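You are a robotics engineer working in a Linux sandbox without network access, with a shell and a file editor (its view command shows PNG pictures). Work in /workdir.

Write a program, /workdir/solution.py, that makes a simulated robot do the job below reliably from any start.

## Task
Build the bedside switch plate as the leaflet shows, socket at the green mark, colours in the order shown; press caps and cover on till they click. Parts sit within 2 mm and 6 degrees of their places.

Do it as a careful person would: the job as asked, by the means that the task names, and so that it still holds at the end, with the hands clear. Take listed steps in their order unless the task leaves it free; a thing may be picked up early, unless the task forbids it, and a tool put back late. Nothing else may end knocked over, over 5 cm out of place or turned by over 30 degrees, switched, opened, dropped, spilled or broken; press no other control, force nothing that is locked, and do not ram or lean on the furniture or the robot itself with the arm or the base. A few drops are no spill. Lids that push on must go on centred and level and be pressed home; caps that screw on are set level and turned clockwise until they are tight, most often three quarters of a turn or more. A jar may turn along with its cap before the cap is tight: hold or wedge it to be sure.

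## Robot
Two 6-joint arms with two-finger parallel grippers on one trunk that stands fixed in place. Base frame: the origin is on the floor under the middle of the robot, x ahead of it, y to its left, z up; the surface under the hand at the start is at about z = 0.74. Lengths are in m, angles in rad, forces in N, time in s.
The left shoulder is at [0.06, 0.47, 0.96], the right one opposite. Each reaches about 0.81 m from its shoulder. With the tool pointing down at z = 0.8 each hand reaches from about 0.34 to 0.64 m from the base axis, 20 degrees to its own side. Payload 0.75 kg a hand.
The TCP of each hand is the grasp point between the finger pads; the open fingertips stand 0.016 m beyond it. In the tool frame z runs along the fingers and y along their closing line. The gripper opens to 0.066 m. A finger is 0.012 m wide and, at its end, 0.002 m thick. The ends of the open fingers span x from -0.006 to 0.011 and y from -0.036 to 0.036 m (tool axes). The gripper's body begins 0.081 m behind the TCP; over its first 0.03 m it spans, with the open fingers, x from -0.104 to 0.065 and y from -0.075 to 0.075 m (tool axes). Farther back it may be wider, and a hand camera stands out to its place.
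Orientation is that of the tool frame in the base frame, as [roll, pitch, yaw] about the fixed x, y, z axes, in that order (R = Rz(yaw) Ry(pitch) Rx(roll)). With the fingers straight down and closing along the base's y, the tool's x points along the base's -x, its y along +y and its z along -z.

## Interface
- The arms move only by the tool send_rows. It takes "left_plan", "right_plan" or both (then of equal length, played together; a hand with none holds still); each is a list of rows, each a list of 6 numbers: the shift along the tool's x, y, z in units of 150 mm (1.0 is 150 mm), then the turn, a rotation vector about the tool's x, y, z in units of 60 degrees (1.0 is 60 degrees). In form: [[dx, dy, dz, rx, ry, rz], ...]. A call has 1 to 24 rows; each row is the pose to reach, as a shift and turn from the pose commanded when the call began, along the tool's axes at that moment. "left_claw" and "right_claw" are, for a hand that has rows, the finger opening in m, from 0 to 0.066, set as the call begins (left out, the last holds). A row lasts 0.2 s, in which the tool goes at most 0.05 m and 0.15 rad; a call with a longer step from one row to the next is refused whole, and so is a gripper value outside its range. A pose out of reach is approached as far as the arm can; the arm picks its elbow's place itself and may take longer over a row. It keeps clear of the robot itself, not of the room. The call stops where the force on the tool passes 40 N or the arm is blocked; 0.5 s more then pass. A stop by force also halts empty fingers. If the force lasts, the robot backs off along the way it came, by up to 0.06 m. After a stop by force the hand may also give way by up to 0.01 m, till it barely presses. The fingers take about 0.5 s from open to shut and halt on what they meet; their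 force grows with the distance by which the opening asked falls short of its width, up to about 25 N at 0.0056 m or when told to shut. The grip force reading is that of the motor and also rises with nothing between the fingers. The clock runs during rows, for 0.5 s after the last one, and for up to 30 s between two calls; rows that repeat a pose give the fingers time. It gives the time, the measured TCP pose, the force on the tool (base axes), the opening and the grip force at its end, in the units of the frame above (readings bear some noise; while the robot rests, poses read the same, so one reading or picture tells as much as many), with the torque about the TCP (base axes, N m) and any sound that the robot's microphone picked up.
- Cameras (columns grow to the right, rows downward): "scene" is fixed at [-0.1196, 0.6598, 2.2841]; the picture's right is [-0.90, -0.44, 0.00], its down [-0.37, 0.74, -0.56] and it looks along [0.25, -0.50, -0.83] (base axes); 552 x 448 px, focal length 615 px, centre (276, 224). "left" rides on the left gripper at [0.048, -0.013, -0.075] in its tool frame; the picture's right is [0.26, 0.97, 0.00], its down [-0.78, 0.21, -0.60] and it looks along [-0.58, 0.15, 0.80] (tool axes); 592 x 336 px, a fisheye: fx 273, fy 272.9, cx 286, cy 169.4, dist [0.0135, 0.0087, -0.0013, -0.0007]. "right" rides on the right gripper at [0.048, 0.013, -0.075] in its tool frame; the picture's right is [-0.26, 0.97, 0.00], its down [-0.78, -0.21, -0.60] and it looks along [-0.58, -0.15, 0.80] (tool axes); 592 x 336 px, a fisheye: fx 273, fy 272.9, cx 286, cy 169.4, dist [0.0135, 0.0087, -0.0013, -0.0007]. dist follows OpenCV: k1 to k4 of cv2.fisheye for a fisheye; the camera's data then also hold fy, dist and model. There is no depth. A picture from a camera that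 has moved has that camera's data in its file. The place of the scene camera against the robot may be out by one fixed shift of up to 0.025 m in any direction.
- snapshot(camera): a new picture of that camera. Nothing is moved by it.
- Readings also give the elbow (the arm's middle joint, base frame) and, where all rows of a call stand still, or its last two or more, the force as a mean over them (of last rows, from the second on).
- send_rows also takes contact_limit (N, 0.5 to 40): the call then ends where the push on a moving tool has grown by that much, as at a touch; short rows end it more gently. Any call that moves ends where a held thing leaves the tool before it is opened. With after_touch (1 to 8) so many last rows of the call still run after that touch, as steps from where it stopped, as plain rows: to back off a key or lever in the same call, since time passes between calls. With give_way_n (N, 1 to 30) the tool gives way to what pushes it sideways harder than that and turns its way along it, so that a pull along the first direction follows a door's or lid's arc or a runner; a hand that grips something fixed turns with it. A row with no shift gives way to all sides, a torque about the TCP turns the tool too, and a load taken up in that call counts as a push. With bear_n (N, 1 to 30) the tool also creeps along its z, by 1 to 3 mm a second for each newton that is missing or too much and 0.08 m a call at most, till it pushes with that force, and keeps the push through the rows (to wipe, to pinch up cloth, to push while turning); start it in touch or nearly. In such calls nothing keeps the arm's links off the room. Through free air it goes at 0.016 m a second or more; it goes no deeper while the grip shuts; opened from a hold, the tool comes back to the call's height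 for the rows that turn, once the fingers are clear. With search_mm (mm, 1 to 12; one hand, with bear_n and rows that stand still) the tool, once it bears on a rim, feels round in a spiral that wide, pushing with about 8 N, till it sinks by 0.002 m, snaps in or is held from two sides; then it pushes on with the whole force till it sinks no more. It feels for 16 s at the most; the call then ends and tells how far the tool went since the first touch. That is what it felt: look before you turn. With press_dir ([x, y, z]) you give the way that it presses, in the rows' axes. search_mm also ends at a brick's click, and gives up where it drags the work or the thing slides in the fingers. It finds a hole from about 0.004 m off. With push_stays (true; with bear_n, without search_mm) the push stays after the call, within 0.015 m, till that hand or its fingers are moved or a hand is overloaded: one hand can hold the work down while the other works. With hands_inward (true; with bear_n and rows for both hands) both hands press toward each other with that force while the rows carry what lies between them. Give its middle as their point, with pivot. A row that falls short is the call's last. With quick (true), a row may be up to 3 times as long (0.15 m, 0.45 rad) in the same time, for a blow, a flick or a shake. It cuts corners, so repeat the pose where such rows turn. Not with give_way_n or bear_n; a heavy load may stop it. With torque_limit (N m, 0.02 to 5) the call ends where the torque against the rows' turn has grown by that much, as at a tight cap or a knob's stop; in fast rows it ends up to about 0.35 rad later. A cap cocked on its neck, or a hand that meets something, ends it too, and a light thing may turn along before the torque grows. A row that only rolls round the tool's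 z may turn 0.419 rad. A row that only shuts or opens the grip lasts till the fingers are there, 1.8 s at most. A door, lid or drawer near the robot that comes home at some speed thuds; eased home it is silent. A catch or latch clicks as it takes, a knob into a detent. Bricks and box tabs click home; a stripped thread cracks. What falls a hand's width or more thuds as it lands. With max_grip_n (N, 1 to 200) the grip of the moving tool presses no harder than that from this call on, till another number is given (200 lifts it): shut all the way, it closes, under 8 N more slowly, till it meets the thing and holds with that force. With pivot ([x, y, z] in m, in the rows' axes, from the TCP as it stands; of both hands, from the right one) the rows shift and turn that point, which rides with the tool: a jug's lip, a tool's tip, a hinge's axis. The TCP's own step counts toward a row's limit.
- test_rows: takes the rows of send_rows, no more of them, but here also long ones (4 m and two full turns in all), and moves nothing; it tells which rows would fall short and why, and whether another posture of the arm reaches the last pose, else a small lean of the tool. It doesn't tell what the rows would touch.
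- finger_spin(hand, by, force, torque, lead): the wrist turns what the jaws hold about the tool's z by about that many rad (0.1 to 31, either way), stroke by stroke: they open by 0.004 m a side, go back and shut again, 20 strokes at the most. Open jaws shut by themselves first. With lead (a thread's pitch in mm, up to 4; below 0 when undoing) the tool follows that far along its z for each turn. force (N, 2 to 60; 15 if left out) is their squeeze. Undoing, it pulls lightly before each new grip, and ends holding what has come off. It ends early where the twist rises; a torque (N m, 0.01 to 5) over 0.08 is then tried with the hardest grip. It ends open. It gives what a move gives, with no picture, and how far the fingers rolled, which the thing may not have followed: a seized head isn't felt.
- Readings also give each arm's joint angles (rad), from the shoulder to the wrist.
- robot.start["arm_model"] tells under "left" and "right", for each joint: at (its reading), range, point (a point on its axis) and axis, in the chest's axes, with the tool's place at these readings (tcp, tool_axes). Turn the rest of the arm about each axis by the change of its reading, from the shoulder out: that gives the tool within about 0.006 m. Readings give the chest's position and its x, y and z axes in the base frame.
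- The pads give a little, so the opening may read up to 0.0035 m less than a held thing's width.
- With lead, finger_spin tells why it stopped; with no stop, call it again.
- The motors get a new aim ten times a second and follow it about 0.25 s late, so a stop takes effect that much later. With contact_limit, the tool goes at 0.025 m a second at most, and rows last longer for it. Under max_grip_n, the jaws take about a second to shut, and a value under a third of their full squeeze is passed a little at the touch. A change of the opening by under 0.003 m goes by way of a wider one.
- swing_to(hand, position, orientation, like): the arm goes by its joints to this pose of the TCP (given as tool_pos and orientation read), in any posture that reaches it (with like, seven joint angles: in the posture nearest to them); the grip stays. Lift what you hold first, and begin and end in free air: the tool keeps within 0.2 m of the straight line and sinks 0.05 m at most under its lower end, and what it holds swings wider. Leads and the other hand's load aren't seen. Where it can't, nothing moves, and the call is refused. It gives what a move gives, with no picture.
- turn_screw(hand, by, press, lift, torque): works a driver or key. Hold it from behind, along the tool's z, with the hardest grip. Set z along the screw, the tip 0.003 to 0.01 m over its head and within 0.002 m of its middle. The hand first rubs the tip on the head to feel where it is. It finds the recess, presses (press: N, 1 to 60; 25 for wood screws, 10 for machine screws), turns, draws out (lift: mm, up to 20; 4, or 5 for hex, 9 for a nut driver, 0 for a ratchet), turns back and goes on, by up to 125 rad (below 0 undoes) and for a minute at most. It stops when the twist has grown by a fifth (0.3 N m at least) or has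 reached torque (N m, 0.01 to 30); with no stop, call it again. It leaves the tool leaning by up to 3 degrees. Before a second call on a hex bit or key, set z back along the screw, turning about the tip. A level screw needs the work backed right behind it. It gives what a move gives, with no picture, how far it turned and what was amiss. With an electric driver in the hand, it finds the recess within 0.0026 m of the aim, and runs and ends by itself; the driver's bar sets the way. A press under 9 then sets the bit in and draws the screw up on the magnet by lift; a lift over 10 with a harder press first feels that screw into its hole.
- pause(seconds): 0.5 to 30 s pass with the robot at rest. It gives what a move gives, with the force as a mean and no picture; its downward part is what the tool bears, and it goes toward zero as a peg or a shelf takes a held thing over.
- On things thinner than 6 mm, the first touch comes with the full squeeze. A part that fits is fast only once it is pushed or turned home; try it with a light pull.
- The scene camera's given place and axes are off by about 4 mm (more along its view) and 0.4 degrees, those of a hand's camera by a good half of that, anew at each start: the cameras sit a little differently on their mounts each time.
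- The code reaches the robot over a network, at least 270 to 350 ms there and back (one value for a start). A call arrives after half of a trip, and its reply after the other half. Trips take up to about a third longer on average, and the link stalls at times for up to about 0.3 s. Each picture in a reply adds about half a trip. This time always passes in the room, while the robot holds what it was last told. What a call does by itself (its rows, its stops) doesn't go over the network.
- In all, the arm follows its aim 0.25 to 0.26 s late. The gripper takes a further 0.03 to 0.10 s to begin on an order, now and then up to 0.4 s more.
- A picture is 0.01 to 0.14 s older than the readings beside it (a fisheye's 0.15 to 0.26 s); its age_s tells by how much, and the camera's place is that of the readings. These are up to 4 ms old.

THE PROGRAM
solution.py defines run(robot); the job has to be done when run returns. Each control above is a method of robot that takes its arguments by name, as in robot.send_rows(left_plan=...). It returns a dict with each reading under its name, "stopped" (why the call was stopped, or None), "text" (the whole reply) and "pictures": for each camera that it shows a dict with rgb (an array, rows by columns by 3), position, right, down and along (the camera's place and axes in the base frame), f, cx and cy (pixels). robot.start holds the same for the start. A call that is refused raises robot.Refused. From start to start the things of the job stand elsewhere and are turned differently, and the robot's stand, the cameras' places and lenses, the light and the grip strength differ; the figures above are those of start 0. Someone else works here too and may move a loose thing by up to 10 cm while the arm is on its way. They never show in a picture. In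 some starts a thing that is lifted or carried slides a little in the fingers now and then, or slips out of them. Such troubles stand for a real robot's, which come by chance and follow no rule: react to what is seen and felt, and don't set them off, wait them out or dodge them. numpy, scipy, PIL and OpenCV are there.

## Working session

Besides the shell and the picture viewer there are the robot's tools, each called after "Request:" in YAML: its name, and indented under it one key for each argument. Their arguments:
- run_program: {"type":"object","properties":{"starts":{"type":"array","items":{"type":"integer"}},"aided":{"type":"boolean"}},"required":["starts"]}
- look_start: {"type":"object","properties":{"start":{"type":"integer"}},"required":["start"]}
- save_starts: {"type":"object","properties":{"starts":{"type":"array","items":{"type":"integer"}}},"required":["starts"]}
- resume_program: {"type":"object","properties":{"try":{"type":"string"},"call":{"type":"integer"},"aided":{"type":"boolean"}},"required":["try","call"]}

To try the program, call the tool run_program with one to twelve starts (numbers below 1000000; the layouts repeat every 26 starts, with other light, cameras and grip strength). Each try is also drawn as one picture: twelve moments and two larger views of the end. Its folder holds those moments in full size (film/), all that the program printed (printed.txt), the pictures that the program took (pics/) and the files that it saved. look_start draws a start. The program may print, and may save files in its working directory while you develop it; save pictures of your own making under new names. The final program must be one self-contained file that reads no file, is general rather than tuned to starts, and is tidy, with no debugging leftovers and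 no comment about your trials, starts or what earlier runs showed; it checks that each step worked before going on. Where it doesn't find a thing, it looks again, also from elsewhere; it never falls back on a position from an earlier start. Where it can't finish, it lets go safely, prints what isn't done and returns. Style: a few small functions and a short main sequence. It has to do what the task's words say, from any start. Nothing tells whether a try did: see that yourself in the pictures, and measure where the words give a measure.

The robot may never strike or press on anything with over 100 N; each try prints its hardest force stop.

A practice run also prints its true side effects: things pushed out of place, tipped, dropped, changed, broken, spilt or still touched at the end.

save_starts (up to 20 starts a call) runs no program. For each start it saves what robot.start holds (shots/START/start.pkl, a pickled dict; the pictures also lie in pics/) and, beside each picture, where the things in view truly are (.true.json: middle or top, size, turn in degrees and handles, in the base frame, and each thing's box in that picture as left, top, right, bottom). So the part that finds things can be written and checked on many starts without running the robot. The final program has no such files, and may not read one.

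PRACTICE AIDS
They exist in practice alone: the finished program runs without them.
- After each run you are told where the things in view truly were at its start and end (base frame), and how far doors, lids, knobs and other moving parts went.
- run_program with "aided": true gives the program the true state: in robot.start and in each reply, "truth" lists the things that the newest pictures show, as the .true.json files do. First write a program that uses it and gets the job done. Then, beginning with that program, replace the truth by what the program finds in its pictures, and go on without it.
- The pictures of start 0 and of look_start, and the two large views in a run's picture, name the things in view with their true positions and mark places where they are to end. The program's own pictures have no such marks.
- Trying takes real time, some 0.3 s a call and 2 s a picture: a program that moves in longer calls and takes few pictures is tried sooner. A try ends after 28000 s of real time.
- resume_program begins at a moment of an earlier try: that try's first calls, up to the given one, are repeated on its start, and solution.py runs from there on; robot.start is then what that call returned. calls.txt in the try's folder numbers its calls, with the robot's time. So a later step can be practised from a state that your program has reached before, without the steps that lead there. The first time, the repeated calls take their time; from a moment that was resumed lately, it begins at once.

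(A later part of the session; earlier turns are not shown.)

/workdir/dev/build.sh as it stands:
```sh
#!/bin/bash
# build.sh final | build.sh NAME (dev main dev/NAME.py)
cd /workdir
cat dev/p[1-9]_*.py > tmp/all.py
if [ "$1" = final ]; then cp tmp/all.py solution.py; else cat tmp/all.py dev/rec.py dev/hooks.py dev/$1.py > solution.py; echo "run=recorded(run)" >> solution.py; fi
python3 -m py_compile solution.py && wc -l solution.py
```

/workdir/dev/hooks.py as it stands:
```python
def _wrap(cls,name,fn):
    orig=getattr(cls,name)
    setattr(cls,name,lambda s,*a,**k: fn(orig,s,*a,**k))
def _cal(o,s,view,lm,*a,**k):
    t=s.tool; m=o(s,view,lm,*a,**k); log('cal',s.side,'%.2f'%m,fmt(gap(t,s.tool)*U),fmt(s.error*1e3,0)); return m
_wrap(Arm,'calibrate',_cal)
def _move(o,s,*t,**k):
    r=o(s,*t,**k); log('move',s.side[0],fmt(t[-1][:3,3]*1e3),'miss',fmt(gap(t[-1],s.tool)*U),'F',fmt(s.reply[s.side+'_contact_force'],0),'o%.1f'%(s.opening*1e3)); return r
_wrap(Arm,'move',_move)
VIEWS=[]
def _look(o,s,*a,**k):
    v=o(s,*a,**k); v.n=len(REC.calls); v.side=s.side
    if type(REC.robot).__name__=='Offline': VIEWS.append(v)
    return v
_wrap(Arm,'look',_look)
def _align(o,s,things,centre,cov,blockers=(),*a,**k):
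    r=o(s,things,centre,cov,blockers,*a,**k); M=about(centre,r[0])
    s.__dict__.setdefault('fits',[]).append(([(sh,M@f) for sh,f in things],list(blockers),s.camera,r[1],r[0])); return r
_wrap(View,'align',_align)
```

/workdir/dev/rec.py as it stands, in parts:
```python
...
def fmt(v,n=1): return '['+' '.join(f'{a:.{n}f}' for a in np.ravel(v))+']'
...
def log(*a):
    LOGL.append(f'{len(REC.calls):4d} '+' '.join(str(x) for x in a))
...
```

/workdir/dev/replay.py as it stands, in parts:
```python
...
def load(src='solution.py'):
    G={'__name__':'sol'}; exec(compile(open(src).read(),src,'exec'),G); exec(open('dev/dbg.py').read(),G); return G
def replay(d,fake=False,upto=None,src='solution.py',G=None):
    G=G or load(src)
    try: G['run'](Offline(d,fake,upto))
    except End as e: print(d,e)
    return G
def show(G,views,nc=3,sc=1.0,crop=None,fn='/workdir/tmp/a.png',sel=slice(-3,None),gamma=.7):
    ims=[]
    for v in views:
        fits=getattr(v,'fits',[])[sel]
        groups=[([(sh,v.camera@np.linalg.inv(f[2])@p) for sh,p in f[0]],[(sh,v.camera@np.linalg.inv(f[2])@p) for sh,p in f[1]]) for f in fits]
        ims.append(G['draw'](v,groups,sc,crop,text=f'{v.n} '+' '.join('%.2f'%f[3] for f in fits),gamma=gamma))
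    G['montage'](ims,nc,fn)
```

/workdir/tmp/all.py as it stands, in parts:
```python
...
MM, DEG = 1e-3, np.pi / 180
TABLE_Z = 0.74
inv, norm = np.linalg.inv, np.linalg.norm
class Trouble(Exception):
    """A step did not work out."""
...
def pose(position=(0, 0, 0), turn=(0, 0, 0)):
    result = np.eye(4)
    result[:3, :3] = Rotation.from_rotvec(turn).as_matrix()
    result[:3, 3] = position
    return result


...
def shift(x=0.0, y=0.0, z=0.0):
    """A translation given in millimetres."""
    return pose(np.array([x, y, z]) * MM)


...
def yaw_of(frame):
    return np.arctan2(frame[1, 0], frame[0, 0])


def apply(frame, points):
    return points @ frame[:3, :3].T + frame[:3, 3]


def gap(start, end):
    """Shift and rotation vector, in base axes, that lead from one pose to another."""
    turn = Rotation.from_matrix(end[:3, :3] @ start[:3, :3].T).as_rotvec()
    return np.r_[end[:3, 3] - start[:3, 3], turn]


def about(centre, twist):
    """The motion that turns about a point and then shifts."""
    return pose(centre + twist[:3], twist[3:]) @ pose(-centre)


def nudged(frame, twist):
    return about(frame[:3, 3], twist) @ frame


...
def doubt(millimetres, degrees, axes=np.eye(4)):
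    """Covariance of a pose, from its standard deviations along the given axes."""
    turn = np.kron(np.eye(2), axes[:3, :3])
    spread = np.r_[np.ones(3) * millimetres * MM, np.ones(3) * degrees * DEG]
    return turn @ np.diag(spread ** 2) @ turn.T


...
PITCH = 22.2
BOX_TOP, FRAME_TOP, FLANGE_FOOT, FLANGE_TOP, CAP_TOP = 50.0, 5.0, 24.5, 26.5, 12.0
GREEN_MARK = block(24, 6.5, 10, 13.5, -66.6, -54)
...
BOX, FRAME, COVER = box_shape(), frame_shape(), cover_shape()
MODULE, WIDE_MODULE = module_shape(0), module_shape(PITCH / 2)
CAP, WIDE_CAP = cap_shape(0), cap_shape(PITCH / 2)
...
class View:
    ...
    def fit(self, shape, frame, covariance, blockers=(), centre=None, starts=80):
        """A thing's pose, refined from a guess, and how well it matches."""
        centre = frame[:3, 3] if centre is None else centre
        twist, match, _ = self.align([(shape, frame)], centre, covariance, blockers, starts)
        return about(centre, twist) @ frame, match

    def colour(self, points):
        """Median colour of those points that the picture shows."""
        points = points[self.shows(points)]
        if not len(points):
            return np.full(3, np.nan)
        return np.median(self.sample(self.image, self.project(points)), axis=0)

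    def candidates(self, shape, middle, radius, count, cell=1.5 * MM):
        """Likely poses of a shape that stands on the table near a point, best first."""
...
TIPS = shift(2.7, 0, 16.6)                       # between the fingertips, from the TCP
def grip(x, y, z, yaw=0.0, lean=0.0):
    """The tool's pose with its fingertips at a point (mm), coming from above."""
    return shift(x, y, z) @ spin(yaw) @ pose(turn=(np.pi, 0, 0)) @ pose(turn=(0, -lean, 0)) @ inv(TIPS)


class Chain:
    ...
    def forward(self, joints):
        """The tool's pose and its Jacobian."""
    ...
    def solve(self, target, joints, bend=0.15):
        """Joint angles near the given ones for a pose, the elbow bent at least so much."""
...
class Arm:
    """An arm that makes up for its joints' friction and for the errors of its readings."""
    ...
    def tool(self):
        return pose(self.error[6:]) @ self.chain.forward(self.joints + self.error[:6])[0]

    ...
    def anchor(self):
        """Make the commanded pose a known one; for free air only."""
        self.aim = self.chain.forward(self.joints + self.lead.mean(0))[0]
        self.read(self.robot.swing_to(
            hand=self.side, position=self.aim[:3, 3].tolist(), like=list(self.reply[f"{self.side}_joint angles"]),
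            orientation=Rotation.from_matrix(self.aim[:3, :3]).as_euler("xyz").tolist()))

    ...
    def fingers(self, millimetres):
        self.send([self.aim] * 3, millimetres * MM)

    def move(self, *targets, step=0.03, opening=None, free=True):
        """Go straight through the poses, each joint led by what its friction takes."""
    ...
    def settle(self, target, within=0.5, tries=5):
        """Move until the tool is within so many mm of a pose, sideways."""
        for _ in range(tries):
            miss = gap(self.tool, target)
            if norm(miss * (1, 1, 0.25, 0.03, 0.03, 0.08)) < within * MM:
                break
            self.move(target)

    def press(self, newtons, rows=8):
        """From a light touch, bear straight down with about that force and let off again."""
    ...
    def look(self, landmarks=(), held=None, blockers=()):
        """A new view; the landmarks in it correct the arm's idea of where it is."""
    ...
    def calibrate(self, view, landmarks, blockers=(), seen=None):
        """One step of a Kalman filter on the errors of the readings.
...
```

View /workdir/tmp/a.png

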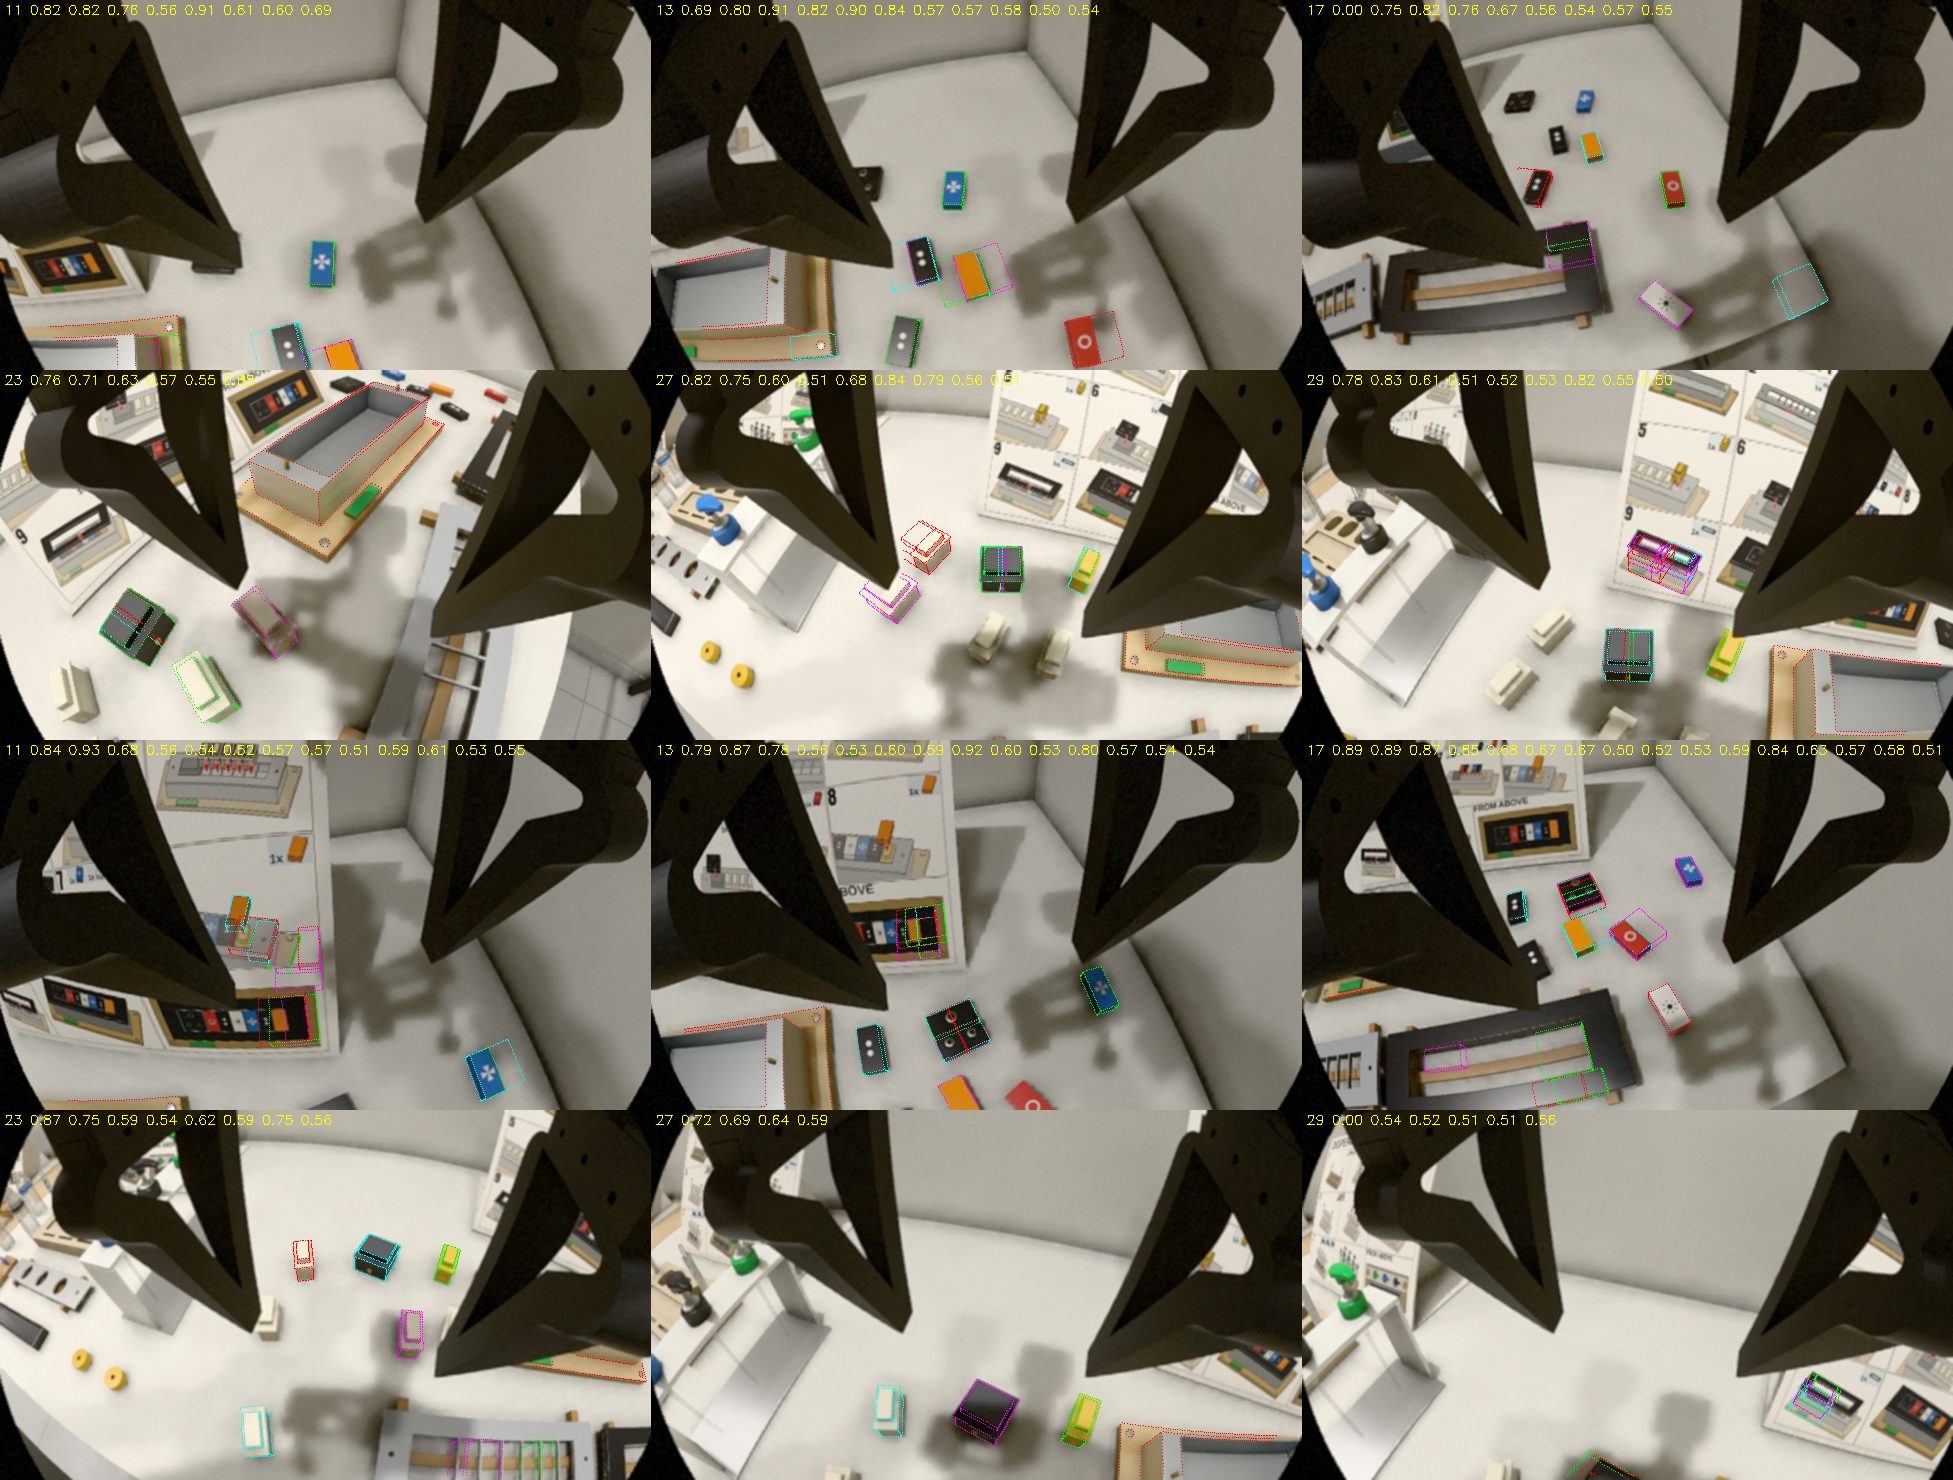

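```bash
cd /workdir; cat > dev/m2.py <<'E'
def find_box(arm,stations):
    for station in stations:
        arm.move(station,step=0.04)
        view=arm.look()
        for guess in view.candidates(BOX,(0.48,-0.19),0.25,3,3*MM):
            seen,match=view.fit(BOX,guess,doubt(10,3),starts=200)
            c=view.colour(apply(seen,GREEN_MARK.mean(1)[None]*MM))
            if match>0.42 and c[1]>1.1*max(c[0],c[2]): return view,seen
    raise Trouble('no box')
def truth(robot,name,z,key=None):
    T=[t for t in robot.start['truth'] if t['name']==name]
    t=min(T,key=key) if key else T[0]
    return pose((*t['centre'][:2],TABLE_Z+z*MM),(0,0,t['yaw']*DEG))
def up(p,mm): return shift(z=mm)@p
def travel(arm,target,h,**k):
    z=TABLE_Z+(h+16.6)*MM
    way=[up(p,(z-p[2,3])/MM) for p in (arm.tool,target) if p[2,3]<z]
    arm.move(*way,target,**k)
def pick(arm,marks,shape,at,hold,width,extra=9):
    travel(arm,up(at@hold,55),90,opening=66)
    for h,s in ((18,8),(0,1.5)):
        v=arm.look(marks);new,m=v.fit(shape,at,doubt((s,s,1),(.4,.4,s/2)),starts=150);log('locate %.2f'%m,fmt(gap(at,new)*U));at=new
        arm.move(up(at@hold,h),opening=width+extra,step=.012,free=h>0)
    arm.fingers(0);log('grip',arm.opening,arm.reply[arm.side+'_grasp_force'])
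    g=gap(inv(hold),inv(arm.tool)@at);arm.held=nudged(inv(hold),g*(1,0,1,1,1,0))
    arm.move(up(arm.tool,15),step=.012);track(arm,marks,shape)
def track(arm,marks,shape,bl=[]):
    v=arm.look(marks,blockers=[(shape,arm.tool@arm.held)]+bl);T=arm.tool
    new,m=v.fit(shape,T@arm.held,doubt((1.5,.6,1.5),(1.5,3,1.5),T),centre=(T@TIPS)[:3,3])
    log('track %.2f'%m,fmt(gap(arm.held,inv(T)@new)*U));arm.held=inv(T)@new
def bring(arm,marks,shape,seat,entry,h,bl=[]):
    travel(arm,up(seat@inv(arm.held),entry+22),h);track(arm,marks,shape,bl)
    arm.move(up(seat@inv(arm.held),entry+9),step=.01);track(arm,marks,shape,bl)
    arm.settle(up(seat@inv(arm.held),entry+4));track(arm,marks,shape,bl)
def lower(arm,marks,shape,seat,entry,bl=[]):
    for i in range(4):
        T=seat@inv(arm.held)
        arm.move(up(T,entry-7),step=.003,free=False)
        z=(arm.tool[2,3]-T[2,3])/MM;log('lower',z,entry);track(arm,marks,shape,bl)
        if z<entry-2.5: break
        arm.move(up(T,entry+9));arm.settle(up(seat@inv(arm.held),entry+4));track(arm,marks,shape,bl)
    print(i,round(z-entry,1),end=' | ')
    arm.move(up(arm.tool,-z-4),step=.005,free=False);track(arm,marks,shape,bl)
def check(arm,marks,shape,seat,o):
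    arm.fingers(o);arm.move(up(arm.tool,30),step=.012);arm.fingers(66)
    v=arm.look(marks,blockers=[(shape,seat)]);new,m=v.fit(shape,seat,doubt((1,1,2),1));log('check %.2f'%m,fmt(gap(np.eye(4),inv(seat)@new)*U))
def run(robot):
    L,R=Arm(robot,'left'),Arm(robot,'right')
    L.anchor();R.anchor()
    L.move(grip(260,250,960,np.pi),step=0.04)
    view,seen=find_box(R,[grip(445,-190,960,np.pi),grip(420,-160,990,np.pi)])
    level=about(R.tool[:3,3]+(0,0,.2),np.r_[0,0,0,np.cross(seen[:3,2],(0,0,1))])@seen
    box=pose((*level[:2,3],TABLE_Z),(0,0,yaw_of(level)))
    globals()['BOXP']=box
    marks=[(BOX,box)]
    R.calibrate(view,marks,seen=seen);R.calibrate(view,marks)
    for st in (box@grip(90,0,110,0),box@grip(0,-60,120,-np.pi/2)):
        R.move(st,step=0.04);R.look(marks)
    pick(R,marks,FRAME,truth(robot,'grid frame',12),grip(0,0,-1,-np.pi/2),46.3,12)
    seat=box@shift(z=BOX_TOP)
    bring(R,marks,FRAME,seat,9,80);lower(R,marks,FRAME,seat,9);check(R,marks,FRAME,seat,56)
    marks.append((FRAME,seat))
    pick(R,marks,MODULE,truth(robot,'switch module',0,lambda t:norm(np.subtract(t['centre'][:2],(.06,-.47)))),grip(0,0,27),29.8,8)
    seat=box@shift(-1.5*PITCH,0,BOX_TOP+FRAME_TOP-FLANGE_FOOT)
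    bring(R,marks,MODULE,seat,24.5,105);lower(R,marks,MODULE,seat,24.5);check(R,marks,MODULE,seat,40)
    bl=[(MODULE,seat)]
    pick(R,marks,CAP,truth(robot,'orange lens',0),grip(0,0,4),43.6)
    seat=seat@shift(z=FLANGE_TOP)
    bring(R,marks,CAP,seat,8,90,bl);lower(R,marks,CAP,seat,8,bl)
    for f in (5,10,16,24):
        n=len(robot.calls);R.press(f);r=robot.calls[n][2];log('press',f,r['right_contact_force'],r['right_tool_pos'],R.reading[:3,3]);track(R,marks,CAP,bl)
    check(R,marks,CAP,seat,54)
    pick(R,marks,COVER,truth(robot,'cover plate',12),grip(0,-34.2,5,0),21.6,12)
    seat=box@shift(z=BOX_TOP)
    bring(R,marks,COVER,seat,12,95)
    lower(R,marks,COVER,seat,7);check(R,marks,COVER,seat,30)
    for x,f in ((40,6),(40,12),(40,20),(40,28)):
        R.move(seat@grip(x,0,25),opening=62);R.move(seat@grip(x,0,8),step=.004,free=False)
        n=len(robot.calls);R.press(f);r=robot.calls[n][2];log('press',f,r['right_contact_force'],r['right_tool_pos'],R.reading[:3,3])
    check(R,marks,COVER,seat,66)
    R.move(box@grip(0,-90,90,-np.pi/2,20*DEG));R.look(marks)
E
dev/build.sh m2; python3 - <<'E'
import sys;sys.path.insert(0,'dev')
from replay import *
G=replay('runs/009_start16',fake=True,upto=5); print(len(G['LOGL'])); print('\n'.join(G['LOGL'][-3:]))
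E
```

```text
645 solution.py
0 -7.0 | EXC Trouble("out of the right arm's reach")
45
  35 cal right 0.06 [0.0 0.0 0.0 0.0 0.0 0.0] [2 -5 -4 50 -18 -4 2 -0 1]
  35 locate 0.13 [-0.8 0.5 0.3 -0.1 0.0 -0.2]
  35 Traceback (most recent call last):
  File "solution.py", line 541, in run
    try: main(REC)
         ~~~~^^^^^
  File "solution.py", line 626, in run
    pick(R,marks,MODULE,truth(robot,'switch module',0,lambda t:norm(np.subtract(t['centre'][:2],(.06,-.47)))),grip(0,0,27),29.8,8)
    ~~~~^^^^^^^^^^^^^^^^^^^^^^^^^^^^^^^^^^^^^^^^^^^^^^^^^^^^^^^^^^^^^^^^^^^^^^^^^^^^^^^^^^^^^^^^^^^^^^^^^^^^^^^^^^^^^^^^^^^^^^^^^^
  File "solution.py", line 586, in pick
    arm.move(up(at@hold,h),opening=width+extra,step=.012,free=h>0)
    ~~~~~~~~^^^^^^^^^^^^^^^^^^^^^^^^^^^^^^^^^^^^^^^^^^^^^^^^^^^^^^
  File "solution.py", line 547, in <lambda>
    setattr(cls,name,lambda s,*a,**k: fn(orig,s,*a,**k))
                                      ~~^^^^^^^^^^^^^^^
  File "solution.py", line 552, in _move
    r=o(s,*t,**k); log('move',s.side[0],fmt(t[-1][:3,3]*1e3),'miss',fmt(gap(t[-1],s.tool)*U),'F',fmt(s.reply[s.side+'_contact_force'],0),'o%.1f'%(s.opening*1e3)); return r
  File "solution.py", line 453, in move
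    raise Trouble(f"out of the {self.side} arm's reach")
sol.Trouble: out of the right arm's reach
```

```bash
cd /workdir; python3 - <<'E'
import sys;sys.path.insert(0,'dev')
from replay import *
G=load();t=G['truth'];G['truth']=lambda r,n,*a: G['shift'](-10,-10)@t(r,n,*a)
G=replay('runs/009_start16',fake=True,upto=5,G=G); print(len(G['LOGL'])); print('\n'.join(G['LOGL'][-1:])[-300:])
E
```

```text
0 -7.0 | 0 -3.8 | 0 -7.0 | 0 -7.0 | 157
 131 cal right 0.19 [0.0 0.0 0.0 0.0 0.0 0.0] [2 -5 -4 50 -18 -4 2 -0 1]
```

Request:
run_program:
  starts: [2,1]
  aided: true

```text
start 2: the program ran to its end; ended at 143 s after 95 calls; force stops 1, the hardest at 40 N; side effects: sw lens is still touched; picture: runs/010_start2/film.png
truly, at the start (base frame, m): grid frame middle [0.308, -0.065, 0.754], turned -87.0 degrees; wide socket module middle [0.509, 0.1, 0.757], turned -92.0 degrees; pilot lamp module middle [0.492, 0.039, 0.757], turned -51.0 degrees; switch module middle [0.423, -0.026, 0.757], turned -79.0 degrees; switch module middle [0.41, 0.059, 0.757], turned -83.0 degrees; switch module middle [0.41, 0.146, 0.757], turned -106.0 degrees; switch module middle [0.347, 0.146, 0.757], turned -81.0 degrees; switch module middle [0.614, 0.165, 0.757], turned -84.0 degrees; socket face middle [0.596, -0.476, 0.746], turned -110.0 degrees; orange lens middle [0.451, -0.45, 0.746], turned -65.0 degrees; red rocker middle [0.528, -0.497, 0.746], turned -85.0 degrees; black rocker middle [0.521, -0.384, 0.746], turned -104.0 degrees; white rocker middle [0.401, -0.532, 0.746], turned -118.0 degrees; blue rocker middle [0.517, -0.587, 0.746], turned -98.0 degrees; black rocker middle [0.407, -0.366, 0.746], turned -95.0 degrees; cover plate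 middle [0.309, -0.342, 0.757], turned -93.0 degrees
truly, at the end (base frame, m): grid frame middle [0.484, -0.19, 0.795], turned -90.0 degrees; wide socket module middle [0.509, 0.1, 0.757], turned -92.0 degrees; pilot lamp module middle [0.492, 0.039, 0.757], turned -51.0 degrees; switch module middle [0.484, -0.157, 0.79], turned -90.0 degrees; switch module middle [0.41, 0.059, 0.757], turned -83.0 degrees; switch module middle [0.41, 0.146, 0.757], turned -106.0 degrees; switch module middle [0.347, 0.146, 0.757], turned -81.0 degrees; switch module middle [0.614, 0.165, 0.757], turned -84.0 degrees; socket face middle [0.596, -0.476, 0.746], turned -110.0 degrees; orange lens middle [0.484, -0.157, 0.805], turned -89.0 degrees; red rocker middle [0.528, -0.497, 0.746], turned -85.0 degrees; black rocker middle [0.521, -0.384, 0.746], turned -104.0 degrees; white rocker middle [0.401, -0.532, 0.746], turned -118.0 degrees; blue rocker middle [0.517, -0.587, 0.746], turned -98.0 degrees; black rocker middle [0.407, -0.366, 0.746], turned -95.0 degrees; cover plate middle [0.309, -0.342, 0.757], turned -93.0 degrees
truly, parts that move: blue dispenser pump head slides from 0 (shut) to 11 (open) mm: -0 at the start, -0 to -0 on the way, -0 at the end
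1 -6.5 | 0 -5.7 | 0 -7.2 | EXC Trouble('the right arm stopped: stopped in row 8 (right hand): the force on the tool passed its limit at 40 N (the readings are from after the stop);

start 1: the program ran to its end; ended at 139 s after 88 calls; force stops 1, the hardest at 40 N; side effects: sw lens is still touched; picture: runs/010_start1/film.png
truly, at the start (base frame, m): grid frame middle [0.286, -0.048, 0.754], turned -90.0 degrees; wide socket module middle [0.635, 0.041, 0.757], turned -108.0 degrees; pilot lamp module middle [0.546, 0.045, 0.757], turned -122.0 degrees; switch module middle [0.423, -0.013, 0.757], turned -72.0 degrees; switch module middle [0.466, 0.081, 0.757], turned -94.0 degrees; switch module middle [0.403, 0.099, 0.757], turned -95.0 degrees; switch module middle [0.435, 0.174, 0.757], turned -99.0 degrees; switch module middle [0.508, 0.19, 0.757], turned -88.0 degrees; socket face middle [0.522, -0.464, 0.746], turned -73.0 degrees; orange lens middle [0.428, -0.46, 0.746], turned -81.0 degrees; red rocker middle [0.44, -0.552, 0.746], turned -78.0 degrees; black rocker middle [0.513, -0.404, 0.746], turned -80.0 degrees; white rocker middle [0.373, -0.519, 0.746], turned -90.0 degrees; blue rocker middle [0.546, -0.545, 0.746], turned -83.0 degrees; black rocker middle [0.437, -0.364, 0.746], turned -92.0 degrees; cover plate middle [0.315, -0.326, 0.757], turned -99.0 degrees
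truly, at the end (base frame, m): grid frame middle [0.485, -0.19, 0.794], turned -90.0 degrees; wide socket module middle [0.635, 0.041, 0.757], turned -108.0 degrees; pilot lamp module middle [0.546, 0.045, 0.757], turned -122.0 degrees; switch module middle [0.485, -0.157, 0.79], turned -90.0 degrees; switch module middle [0.466, 0.081, 0.757], turned -94.0 degrees; switch module middle [0.403, 0.099, 0.757], turned -95.0 degrees; switch module middle [0.435, 0.174, 0.757], turned -99.0 degrees; switch module middle [0.508, 0.19, 0.757], turned -88.0 degrees; socket face middle [0.522, -0.464, 0.746], turned -73.0 degrees; orange lens middle [0.485, -0.157, 0.805], turned -90.0 degrees; red rocker middle [0.44, -0.552, 0.746], turned -78.0 degrees; black rocker middle [0.513, -0.404, 0.746], turned -80.0 degrees; white rocker middle [0.373, -0.519, 0.746], turned -90.0 degrees; blue rocker middle [0.546, -0.545, 0.746], turned -83.0 degrees; black rocker middle [0.437, -0.364, 0.746], turned -92.0 degrees; cover plate middle [0.315, -0.326, 0.757], turned -99.0 degrees
truly, parts that move: blue dispenser pump head slides from 0 (shut) to 11 (open) mm: -0 at the start, -0 to -0 on the way, -0 at the end
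0 -5.9 | 0 -5.4 | 0 -6.6 | EXC Trouble('the right arm stopped: stopped in row 8 (right hand): the force on the tool passed its limit at 40 N (the readings are from after the stop);
```

```bash
cd /workdir; cat > tmp/v.sh <<'E'
#!/bin/bash
# compact dev.txt
sed -E 's/(cal [a-z]+ [0-9.]+ \[[^]]*\]).*/\1/; s/right/r/; s/-0\.0/0/g; s/([ \[])0\.0/\10/g; s/0\./\./g' $1/dev.txt | cut -c1-${2:-200}
E
sed -i 's| s/0\\./\\./g| s/([ [-])0\\./\\1./g|' tmp/v.sh; chmod +x tmp/v.sh; tmp/v.sh runs/010_start2 | tail -n +8 | grep -v " cal "; grep -E "TEXT|press" runs/010_start1/dev.txt
```

```text
  10 move r [310.7 -64.9 822.6] miss [-1.5 .5 -.2 -.2 .2 -.2] F [2 3 5] o66.0
  11 locate .82 [-9.1 10.2 -.3 .1 0 .8]
  12 move r [301.6 -54.7 785.3] miss [-.1 -.3 0 .2 -.1 .3] F [2 2 4] o58.0
  13 locate .80 [.5 0 -.7 0 0 0]
  14 move r [302.0 -54.6 766.5] miss [-.5 .6 -.4 .2 .1 -.1] F [-4 -8 4] o58.0
  15 grip 045 33.0
  16 move r [301.1 -53.6 781.0] miss [-1.2 0 -3.9 -.2 .3 0] F [1 2 -8] o45.0
  17 track .76 [.3 0 .3 0 .1 0]
  18 move r [482.0 -178.9 836.3] miss [-1.4 -2.1 -3.4 -.2 .4 0] F [-15 -10 0] o45.0
  19 track .79 [0 .3 -.1 .1 -.2 0]
  20 move r [482.0 -179.2 823.2] miss [-1.2 -1.1 -1.5 -.3 .3 0] F [2 2 5] o45.0
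  21 track .83 [.4 -.5 .4 0 .1 -.1]
  22 move r [482.4 -178.7 818.6] miss [-.7 0 -1.4 -.2 .2 -.3] F [1 -1 4] o45.0
  23 move r [482.4 -178.7 818.6] miss [-1.5 -.5 -3.4 -.1 .1 .1] F [14 10 -5] o45.0
  24 move r [482.4 -178.7 818.6] miss [-.9 -.7 -1.8 -.2 .2 0] F [-1 -1 -8] o45.0
  25 move r [482.4 -178.7 818.6] miss [-.5 -.7 -1.0 -.1 .1 0] F [3 4 -7] o45.0
  26 move r [482.4 -178.7 818.6] miss [.1 -.3 -.5 0 0 0] F [4 2 -5] o45.0
  27 track .80 [-.2 .2 -.5 -.1 -.1 .1]
  28 move r [482.2 -179.0 807.1] miss [-.1 .5 6.8 .1 0 -.1] F [0 1 14] o45.0
  28 lower 8.835421791701492 9
  29 track .81 [-.2 -.4 .2 0 0 0]
  30 move r [482.2 -179.0 823.1] miss [0 -.9 -1.5 -.1 .3 0] F [1 1 -9] o45.0
  31 move r [482.0 -178.5 818.3] miss [.8 .1 1.6 .2 -.2 .1] F [1 -0 4] o45.0
  32 move r [482.0 -178.5 818.3] miss [-.2 .5 .5 .1 .1 .1] F [-4 -3 4] o45.0
  33 move r [482.0 -178.5 818.3] miss [-.2 -.2 .3 -.1 .1 0] F [-6 -4 -0] o45.0
  34 track .81 [.2 .4 -.3 -.1 .2 0]
  35 move r [482.2 -178.9 807.1] miss [-.1 0 .5 -.1 0 -.1] F [1 -0 6] o45.0
  35 lower 2.4765127702103262 9
  36 track .81 [0 0 .7 .1 -.1 0]
  37 move r [481.8 -178.8 801.1] miss [.2 .3 5.4 0 0 0] F [-8 -6 12] o45.0
  38 track .80 [.1 -.4 -.5 -.2 0 0]
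  40 move r [481.3 -179.1 830.7] miss [.3 .5 .8 .2 -.2 0] F [-1 -0 -7] o56.2
  42 check .82 [-.4 -.3 2.3 0 0 -.1]
  43 move r [422.5 -23.3 838.6] miss [-.4 -.1 -1.3 -.1 -.1 .1] F [3 3 5] o66.0
  44 locate .59 [-8.4 12.0 .1 .3 .1 .7]
  45 move r [414.2 -11.6 801.7] miss [.1 .8 .5 .1 -.1 0] F [-5 -7 3] o38.0
  46 locate .68 [-.1 .3 .1 .3 .1 .1]
  47 move r [414.2 -11.5 783.9] miss [.7 .4 1.3 0 0 -.3] F [2 4 4] o38.0
  48 grip 0289 33.1
  49 move r [415.1 -11.2 799.9] miss [-.5 -.5 -3.2 -.4 .3 0] F [-1 -1 -7] o28.9
  50 track .67 [-.2 -1.2 .9 .9 -.3 0]
  51 move r [479.1 -142.8 862.6] miss [.5 1.6 5.0 .3 -.5 -.2] F [17 14 -2] o28.9
  52 track .72 [.2 .1 .1 .1 .9 .3]
  53 move r [479.3 -143.2 849.7] miss [.5 -1.1 -.4 -.3 .2 .2] F [-8 -6 2] o28.9
  54 track .70 [0 .2 -.1 -.3 -.7 -.2]
  55 move r [479.2 -142.6 844.6] miss [.9 1.3 1.3 .5 -.2 -.2] F [3 2 5] o28.9
  56 move r [479.2 -142.6 844.6] miss [-.3 -.6 -2.2 -.3 .1 .1] F [-10 -7 1] o28.9
  57 move r [479.2 -142.6 844.6] miss [.5 -.1 -.4 .1 0 -.1] F [11 11 -4] o28.9
  58 move r [479.2 -142.6 844.6] miss [-.1 .6 -.2 0 -.1 -.1] F [14 10 -3] o28.9
  59 move r [479.2 -142.6 844.6] miss [.8 -.6 -.5 .2 -.1 0] F [13 11 -2] o28.9
  60 track .70 [-.1 0 -.2 .1 .7 .2]
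  61 move r [479.3 -143.2 833.4] miss [-.1 .6 1.3 -.3 .1 -.2] F [1 1 5] o28.9
  61 lower 18.83314113996615 24.5
  62 track .64 [-.6 .1 -.6 .1 -2.5 -.5]
  63 move r [479.4 -142.9 812.0] miss [.2 .6 4.9 .2 0 -.1] F [3 2 10] o28.9
  64 track .61 [-2.9 .8 2.3 -1.1 -2.5 -.6]
  66 move r [479.6 -142.5 844.4] miss [-1.6 -1.7 -2.1 0 .4 -.1] F [-1 0 -8] o39.8
  68 check .66 [-.4 .6 .7 .5 .3 .1]
  69 move r [449.9 -447.6 815.6] miss [1.6 .6 3.0 0 -.2 -.1] F [2 1 4] o65.8
  70 locate .79 [-1.5 6.3 -.2 0 -.1 1.6]
  71 move r [448.3 -441.3 778.4] miss [.5 .2 1.2 .1 -.3 -.4] F [2 -0 4] o52.8
  72 locate .82 [-.4 .1 -.5 .2 .1 -.3]
  73 move r [447.9 -441.2 759.9] miss [.9 0 .9 0 -.2 -.1] F [-10 0 6] o52.8
  74 grip 0424 33.1
  75 move r [450.5 -441.0 775.5] miss [.9 .4 3.0 .1 -.2 .1] F [-1 1 -8] o42.4
  76 track .83 [.6 -.4 -.1 .2 1.6 .3]
  77 move r [479.0 -143.8 848.2] miss [-.8 .3 -1.2 0 .1 .1] F [-14 -12 -0] o42.4
  78 track .83 [-.3 .1 -.2 .1 -.4 -.1]
  79 move r [479.2 -143.9 835.0] miss [.6 1.2 .8 .2 -.3 -.1] F [-6 -4 3] o42.4
  80 track .83 [.2 -.1 -.3 .3 -.1 .2]
  81 move r [479.2 -143.6 829.7] miss [-.6 -.1 -1.8 -.2 0 .1] F [-14 -10 1] o42.4
  82 move r [479.2 -143.6 829.7] miss [.2 .4 0 0 .1 .2] F [-2 -1 -6] o42.4
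  83 move r [479.2 -143.6 829.7] miss [0 -.2 -.9 -.1 0 -.2] F [15 11 -4] o42.4
  84 track .81 [.6 .2 -.1 .1 .4 .1]
  85 move r [479.4 -143.2 818.7] miss [-.6 -1.1 -.2 .1 .2 -.4] F [-5 -3 5] o42.4
  85 lower .7755707500378684 8
  86 track .70 [-.5 -.2 .5 .7 0 .3]
  87 TEXT ['heard: snap']
  87 move r [479.1 -144.1 814.1] miss [.8 .7 4.5 .2 -.2 -.1] F [-2 -1 12] o42.4
  88 track .69 [.2 -.1 0 -.1 .1 0]
  90 press 5 [11.0, 8.7, 14.5] [.4858, -.1491, .8181] [ .4854 -.1494  .8191]
  91 track .71 [-.7 0 -.1 .2 .2 .1]
  93 press 10 [14.6, 12.9, 25.8] [.4849, -.1494, .817] [ .4846 -.1495  .8181]
  94 track .69 [.3 -.1 -.4 .6 .4 -.2]
  95 TEXT ['stops so far: 1, the hardest at 40 N', 'stopped in row 8 (r hand): the force on the tool passed its limit at 40 N (the readings are from after the stop); the commanded pose is now the meas
  95 Traceback (most recent call last):
  File "solution.py", line 541, in run
    try: main(REC)
         ~~~~^^^^^
  File "solution.py", line 634, in run
    n=len(robot.calls);R.press(f);r=robot.calls[n][2];log('press',f,r['r_contact_force'],r['right_tool_pos'],R.reading[:3,3]);track(R,marks,CAP,bl)
                       ~~~~~~~^^^
  File "solution.py", line 474, in press
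    self.send([self.chain.forward(rest + push * share)[0] for share in np.linspace(0, 1, rows + 1)[1:]])
    ~~~~~~~~~^^^^^^^^^^^^^^^^^^^^^^^^^^^^^^^^^^^^^^^^^^^^^^^^^^^^^^^^^^^^^^^^^^^^^^^^^^^^^^^^^^^^^^^^^^^
  File "solution.py", line 437, in send
    raise Trouble(f"the {self.side} arm stopped: {self.reply['stopped']}")
<run_path>.Trouble: the r arm stopped: stopped in row 8 (right hand): the force on the tool passed its limit at 40 N (the readings are from after the stop); the commanded pose is now the measured one

  80 TEXT ['heard: snap']
  83 press 5 [4.6, 3.4, 13.5] [0.4871, -0.1582, 0.821] [ 0.487  -0.158   0.8209]
  86 press 10 [13.1, 10.8, 27.9] [0.4868, -0.1583, 0.8203] [ 0.4867 -0.1579  0.8202]
  88 TEXT ['stops so far: 1, the hardest at 40 N', 'stopped in row 8 (right hand): the force on the tool passed its limit at 40 N (the readings are from after the stop); the commanded pose is now the measured one']
    n=len(robot.calls);R.press(f);r=robot.calls[n][2];log('press',f,r['right_contact_force'],r['right_tool_pos'],R.reading[:3,3]);track(R,marks,CAP,bl)
  File "solution.py", line 474, in press
```

```bash
cd /workdir; cat > tmp/v.sh <<'E'
#!/bin/bash
sed -E 's/(cal [a-z]+ [0-9.]+ \[[^]]*\]).*/\1/; s/-?\b0\.0\b/0/g; s/\b0\././g' $1/dev.txt | grep -E '^ *[0-9]+ ' | cut -c1-${2:-200}
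E
cat > tmp/t5.py <<'E'
import sys;sys.path.insert(0,'dev')
from replay import *
V=[];X=[]
for s in (2,1):
    G=load()
    def _send(o,a,*p,**k):
        o(a,*p,**k)
        if a.side=='right':
            qc=a.chain.solve(a.aim,a.joints);J=a.chain.forward(a.joints)[1]
            X.append(np.r_[qc-a.joints,J.T@np.r_[a.reply['right_contact_force'],a.reply['right_moment']],len(G['REC'].calls)])
    G['_wrap'](G['Arm'],'send',_send)
    G=replay(f'runs/010_start{s}',G=G)
    if s==2: V=[v for v in G['VIEWS'] if v.n in (13,17,21,29,42,46,54,60,68,76,84,94)]
X=np.array(X)
for j in range(6):
    k=np.polyfit(X[:,j],X[:,6+j],1);print(j,k,np.std(X[:,6+j]-np.polyval(k,X[:,j])))
for x in X:
    if x[-1] in (87,89,90,92,93): print(x[-1],x[:6]*1e3,x[6:12])
show(G,V,3,1.1,sel=slice(-2,None))
E
python3 tmp/t5.py
```

```text
1 -6.5 | 0 -5.7 | 0 -7.2 | EXC Trouble('the right arm stopped: stopped in row 8 (right hand): the force on the tool passed its limit at 40 N (the readings are from after the stop); 
0 -5.9 | 0 -5.4 | 0 -6.6 | EXC Trouble('the right arm stopped: stopped in row 8 (right hand): the force on the tool passed its limit at 40 N (the readings are from after the stop); 
0 [-62.37   0.02] 0.2986856768111482
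1 [-140.14   -3.1 ] 2.641819696872532
2 [-339.56   -1.31] 2.2784401557435006
3 [-4.48  0.  ] 0.12819342167674813
4 [7.04 0.31] 1.9203778866353882
5 [-4.33  0.01] 0.037685344425057
87.0 [-0.38  0.32  5.33  1.12 -5.85 -1.87] [-0.07 -5.9  -2.57 -0.13  0.38  0.08]
89.0 [-1.55  7.61 11.23  2.09  2.03 -0.8 ] [ 0.1  -9.55 -8.31 -0.16 -2.68  0.07]
90.0 [ -0.67 -24.75  -4.28   1.92  -3.41   0.19] [ 0.72  1.35  2.21  0.14  1.2  -0.02]
92.0 [-1.77 39.81 23.49 -1.43 10.05  3.36] [  0.7  -16.42 -13.28   0.05  -3.88   0.1 ]
93.0 [ -1.   -23.74  -5.86   2.33  -0.63  -1.31] [0.27 3.08 4.25 0.07 2.   0.01]
```

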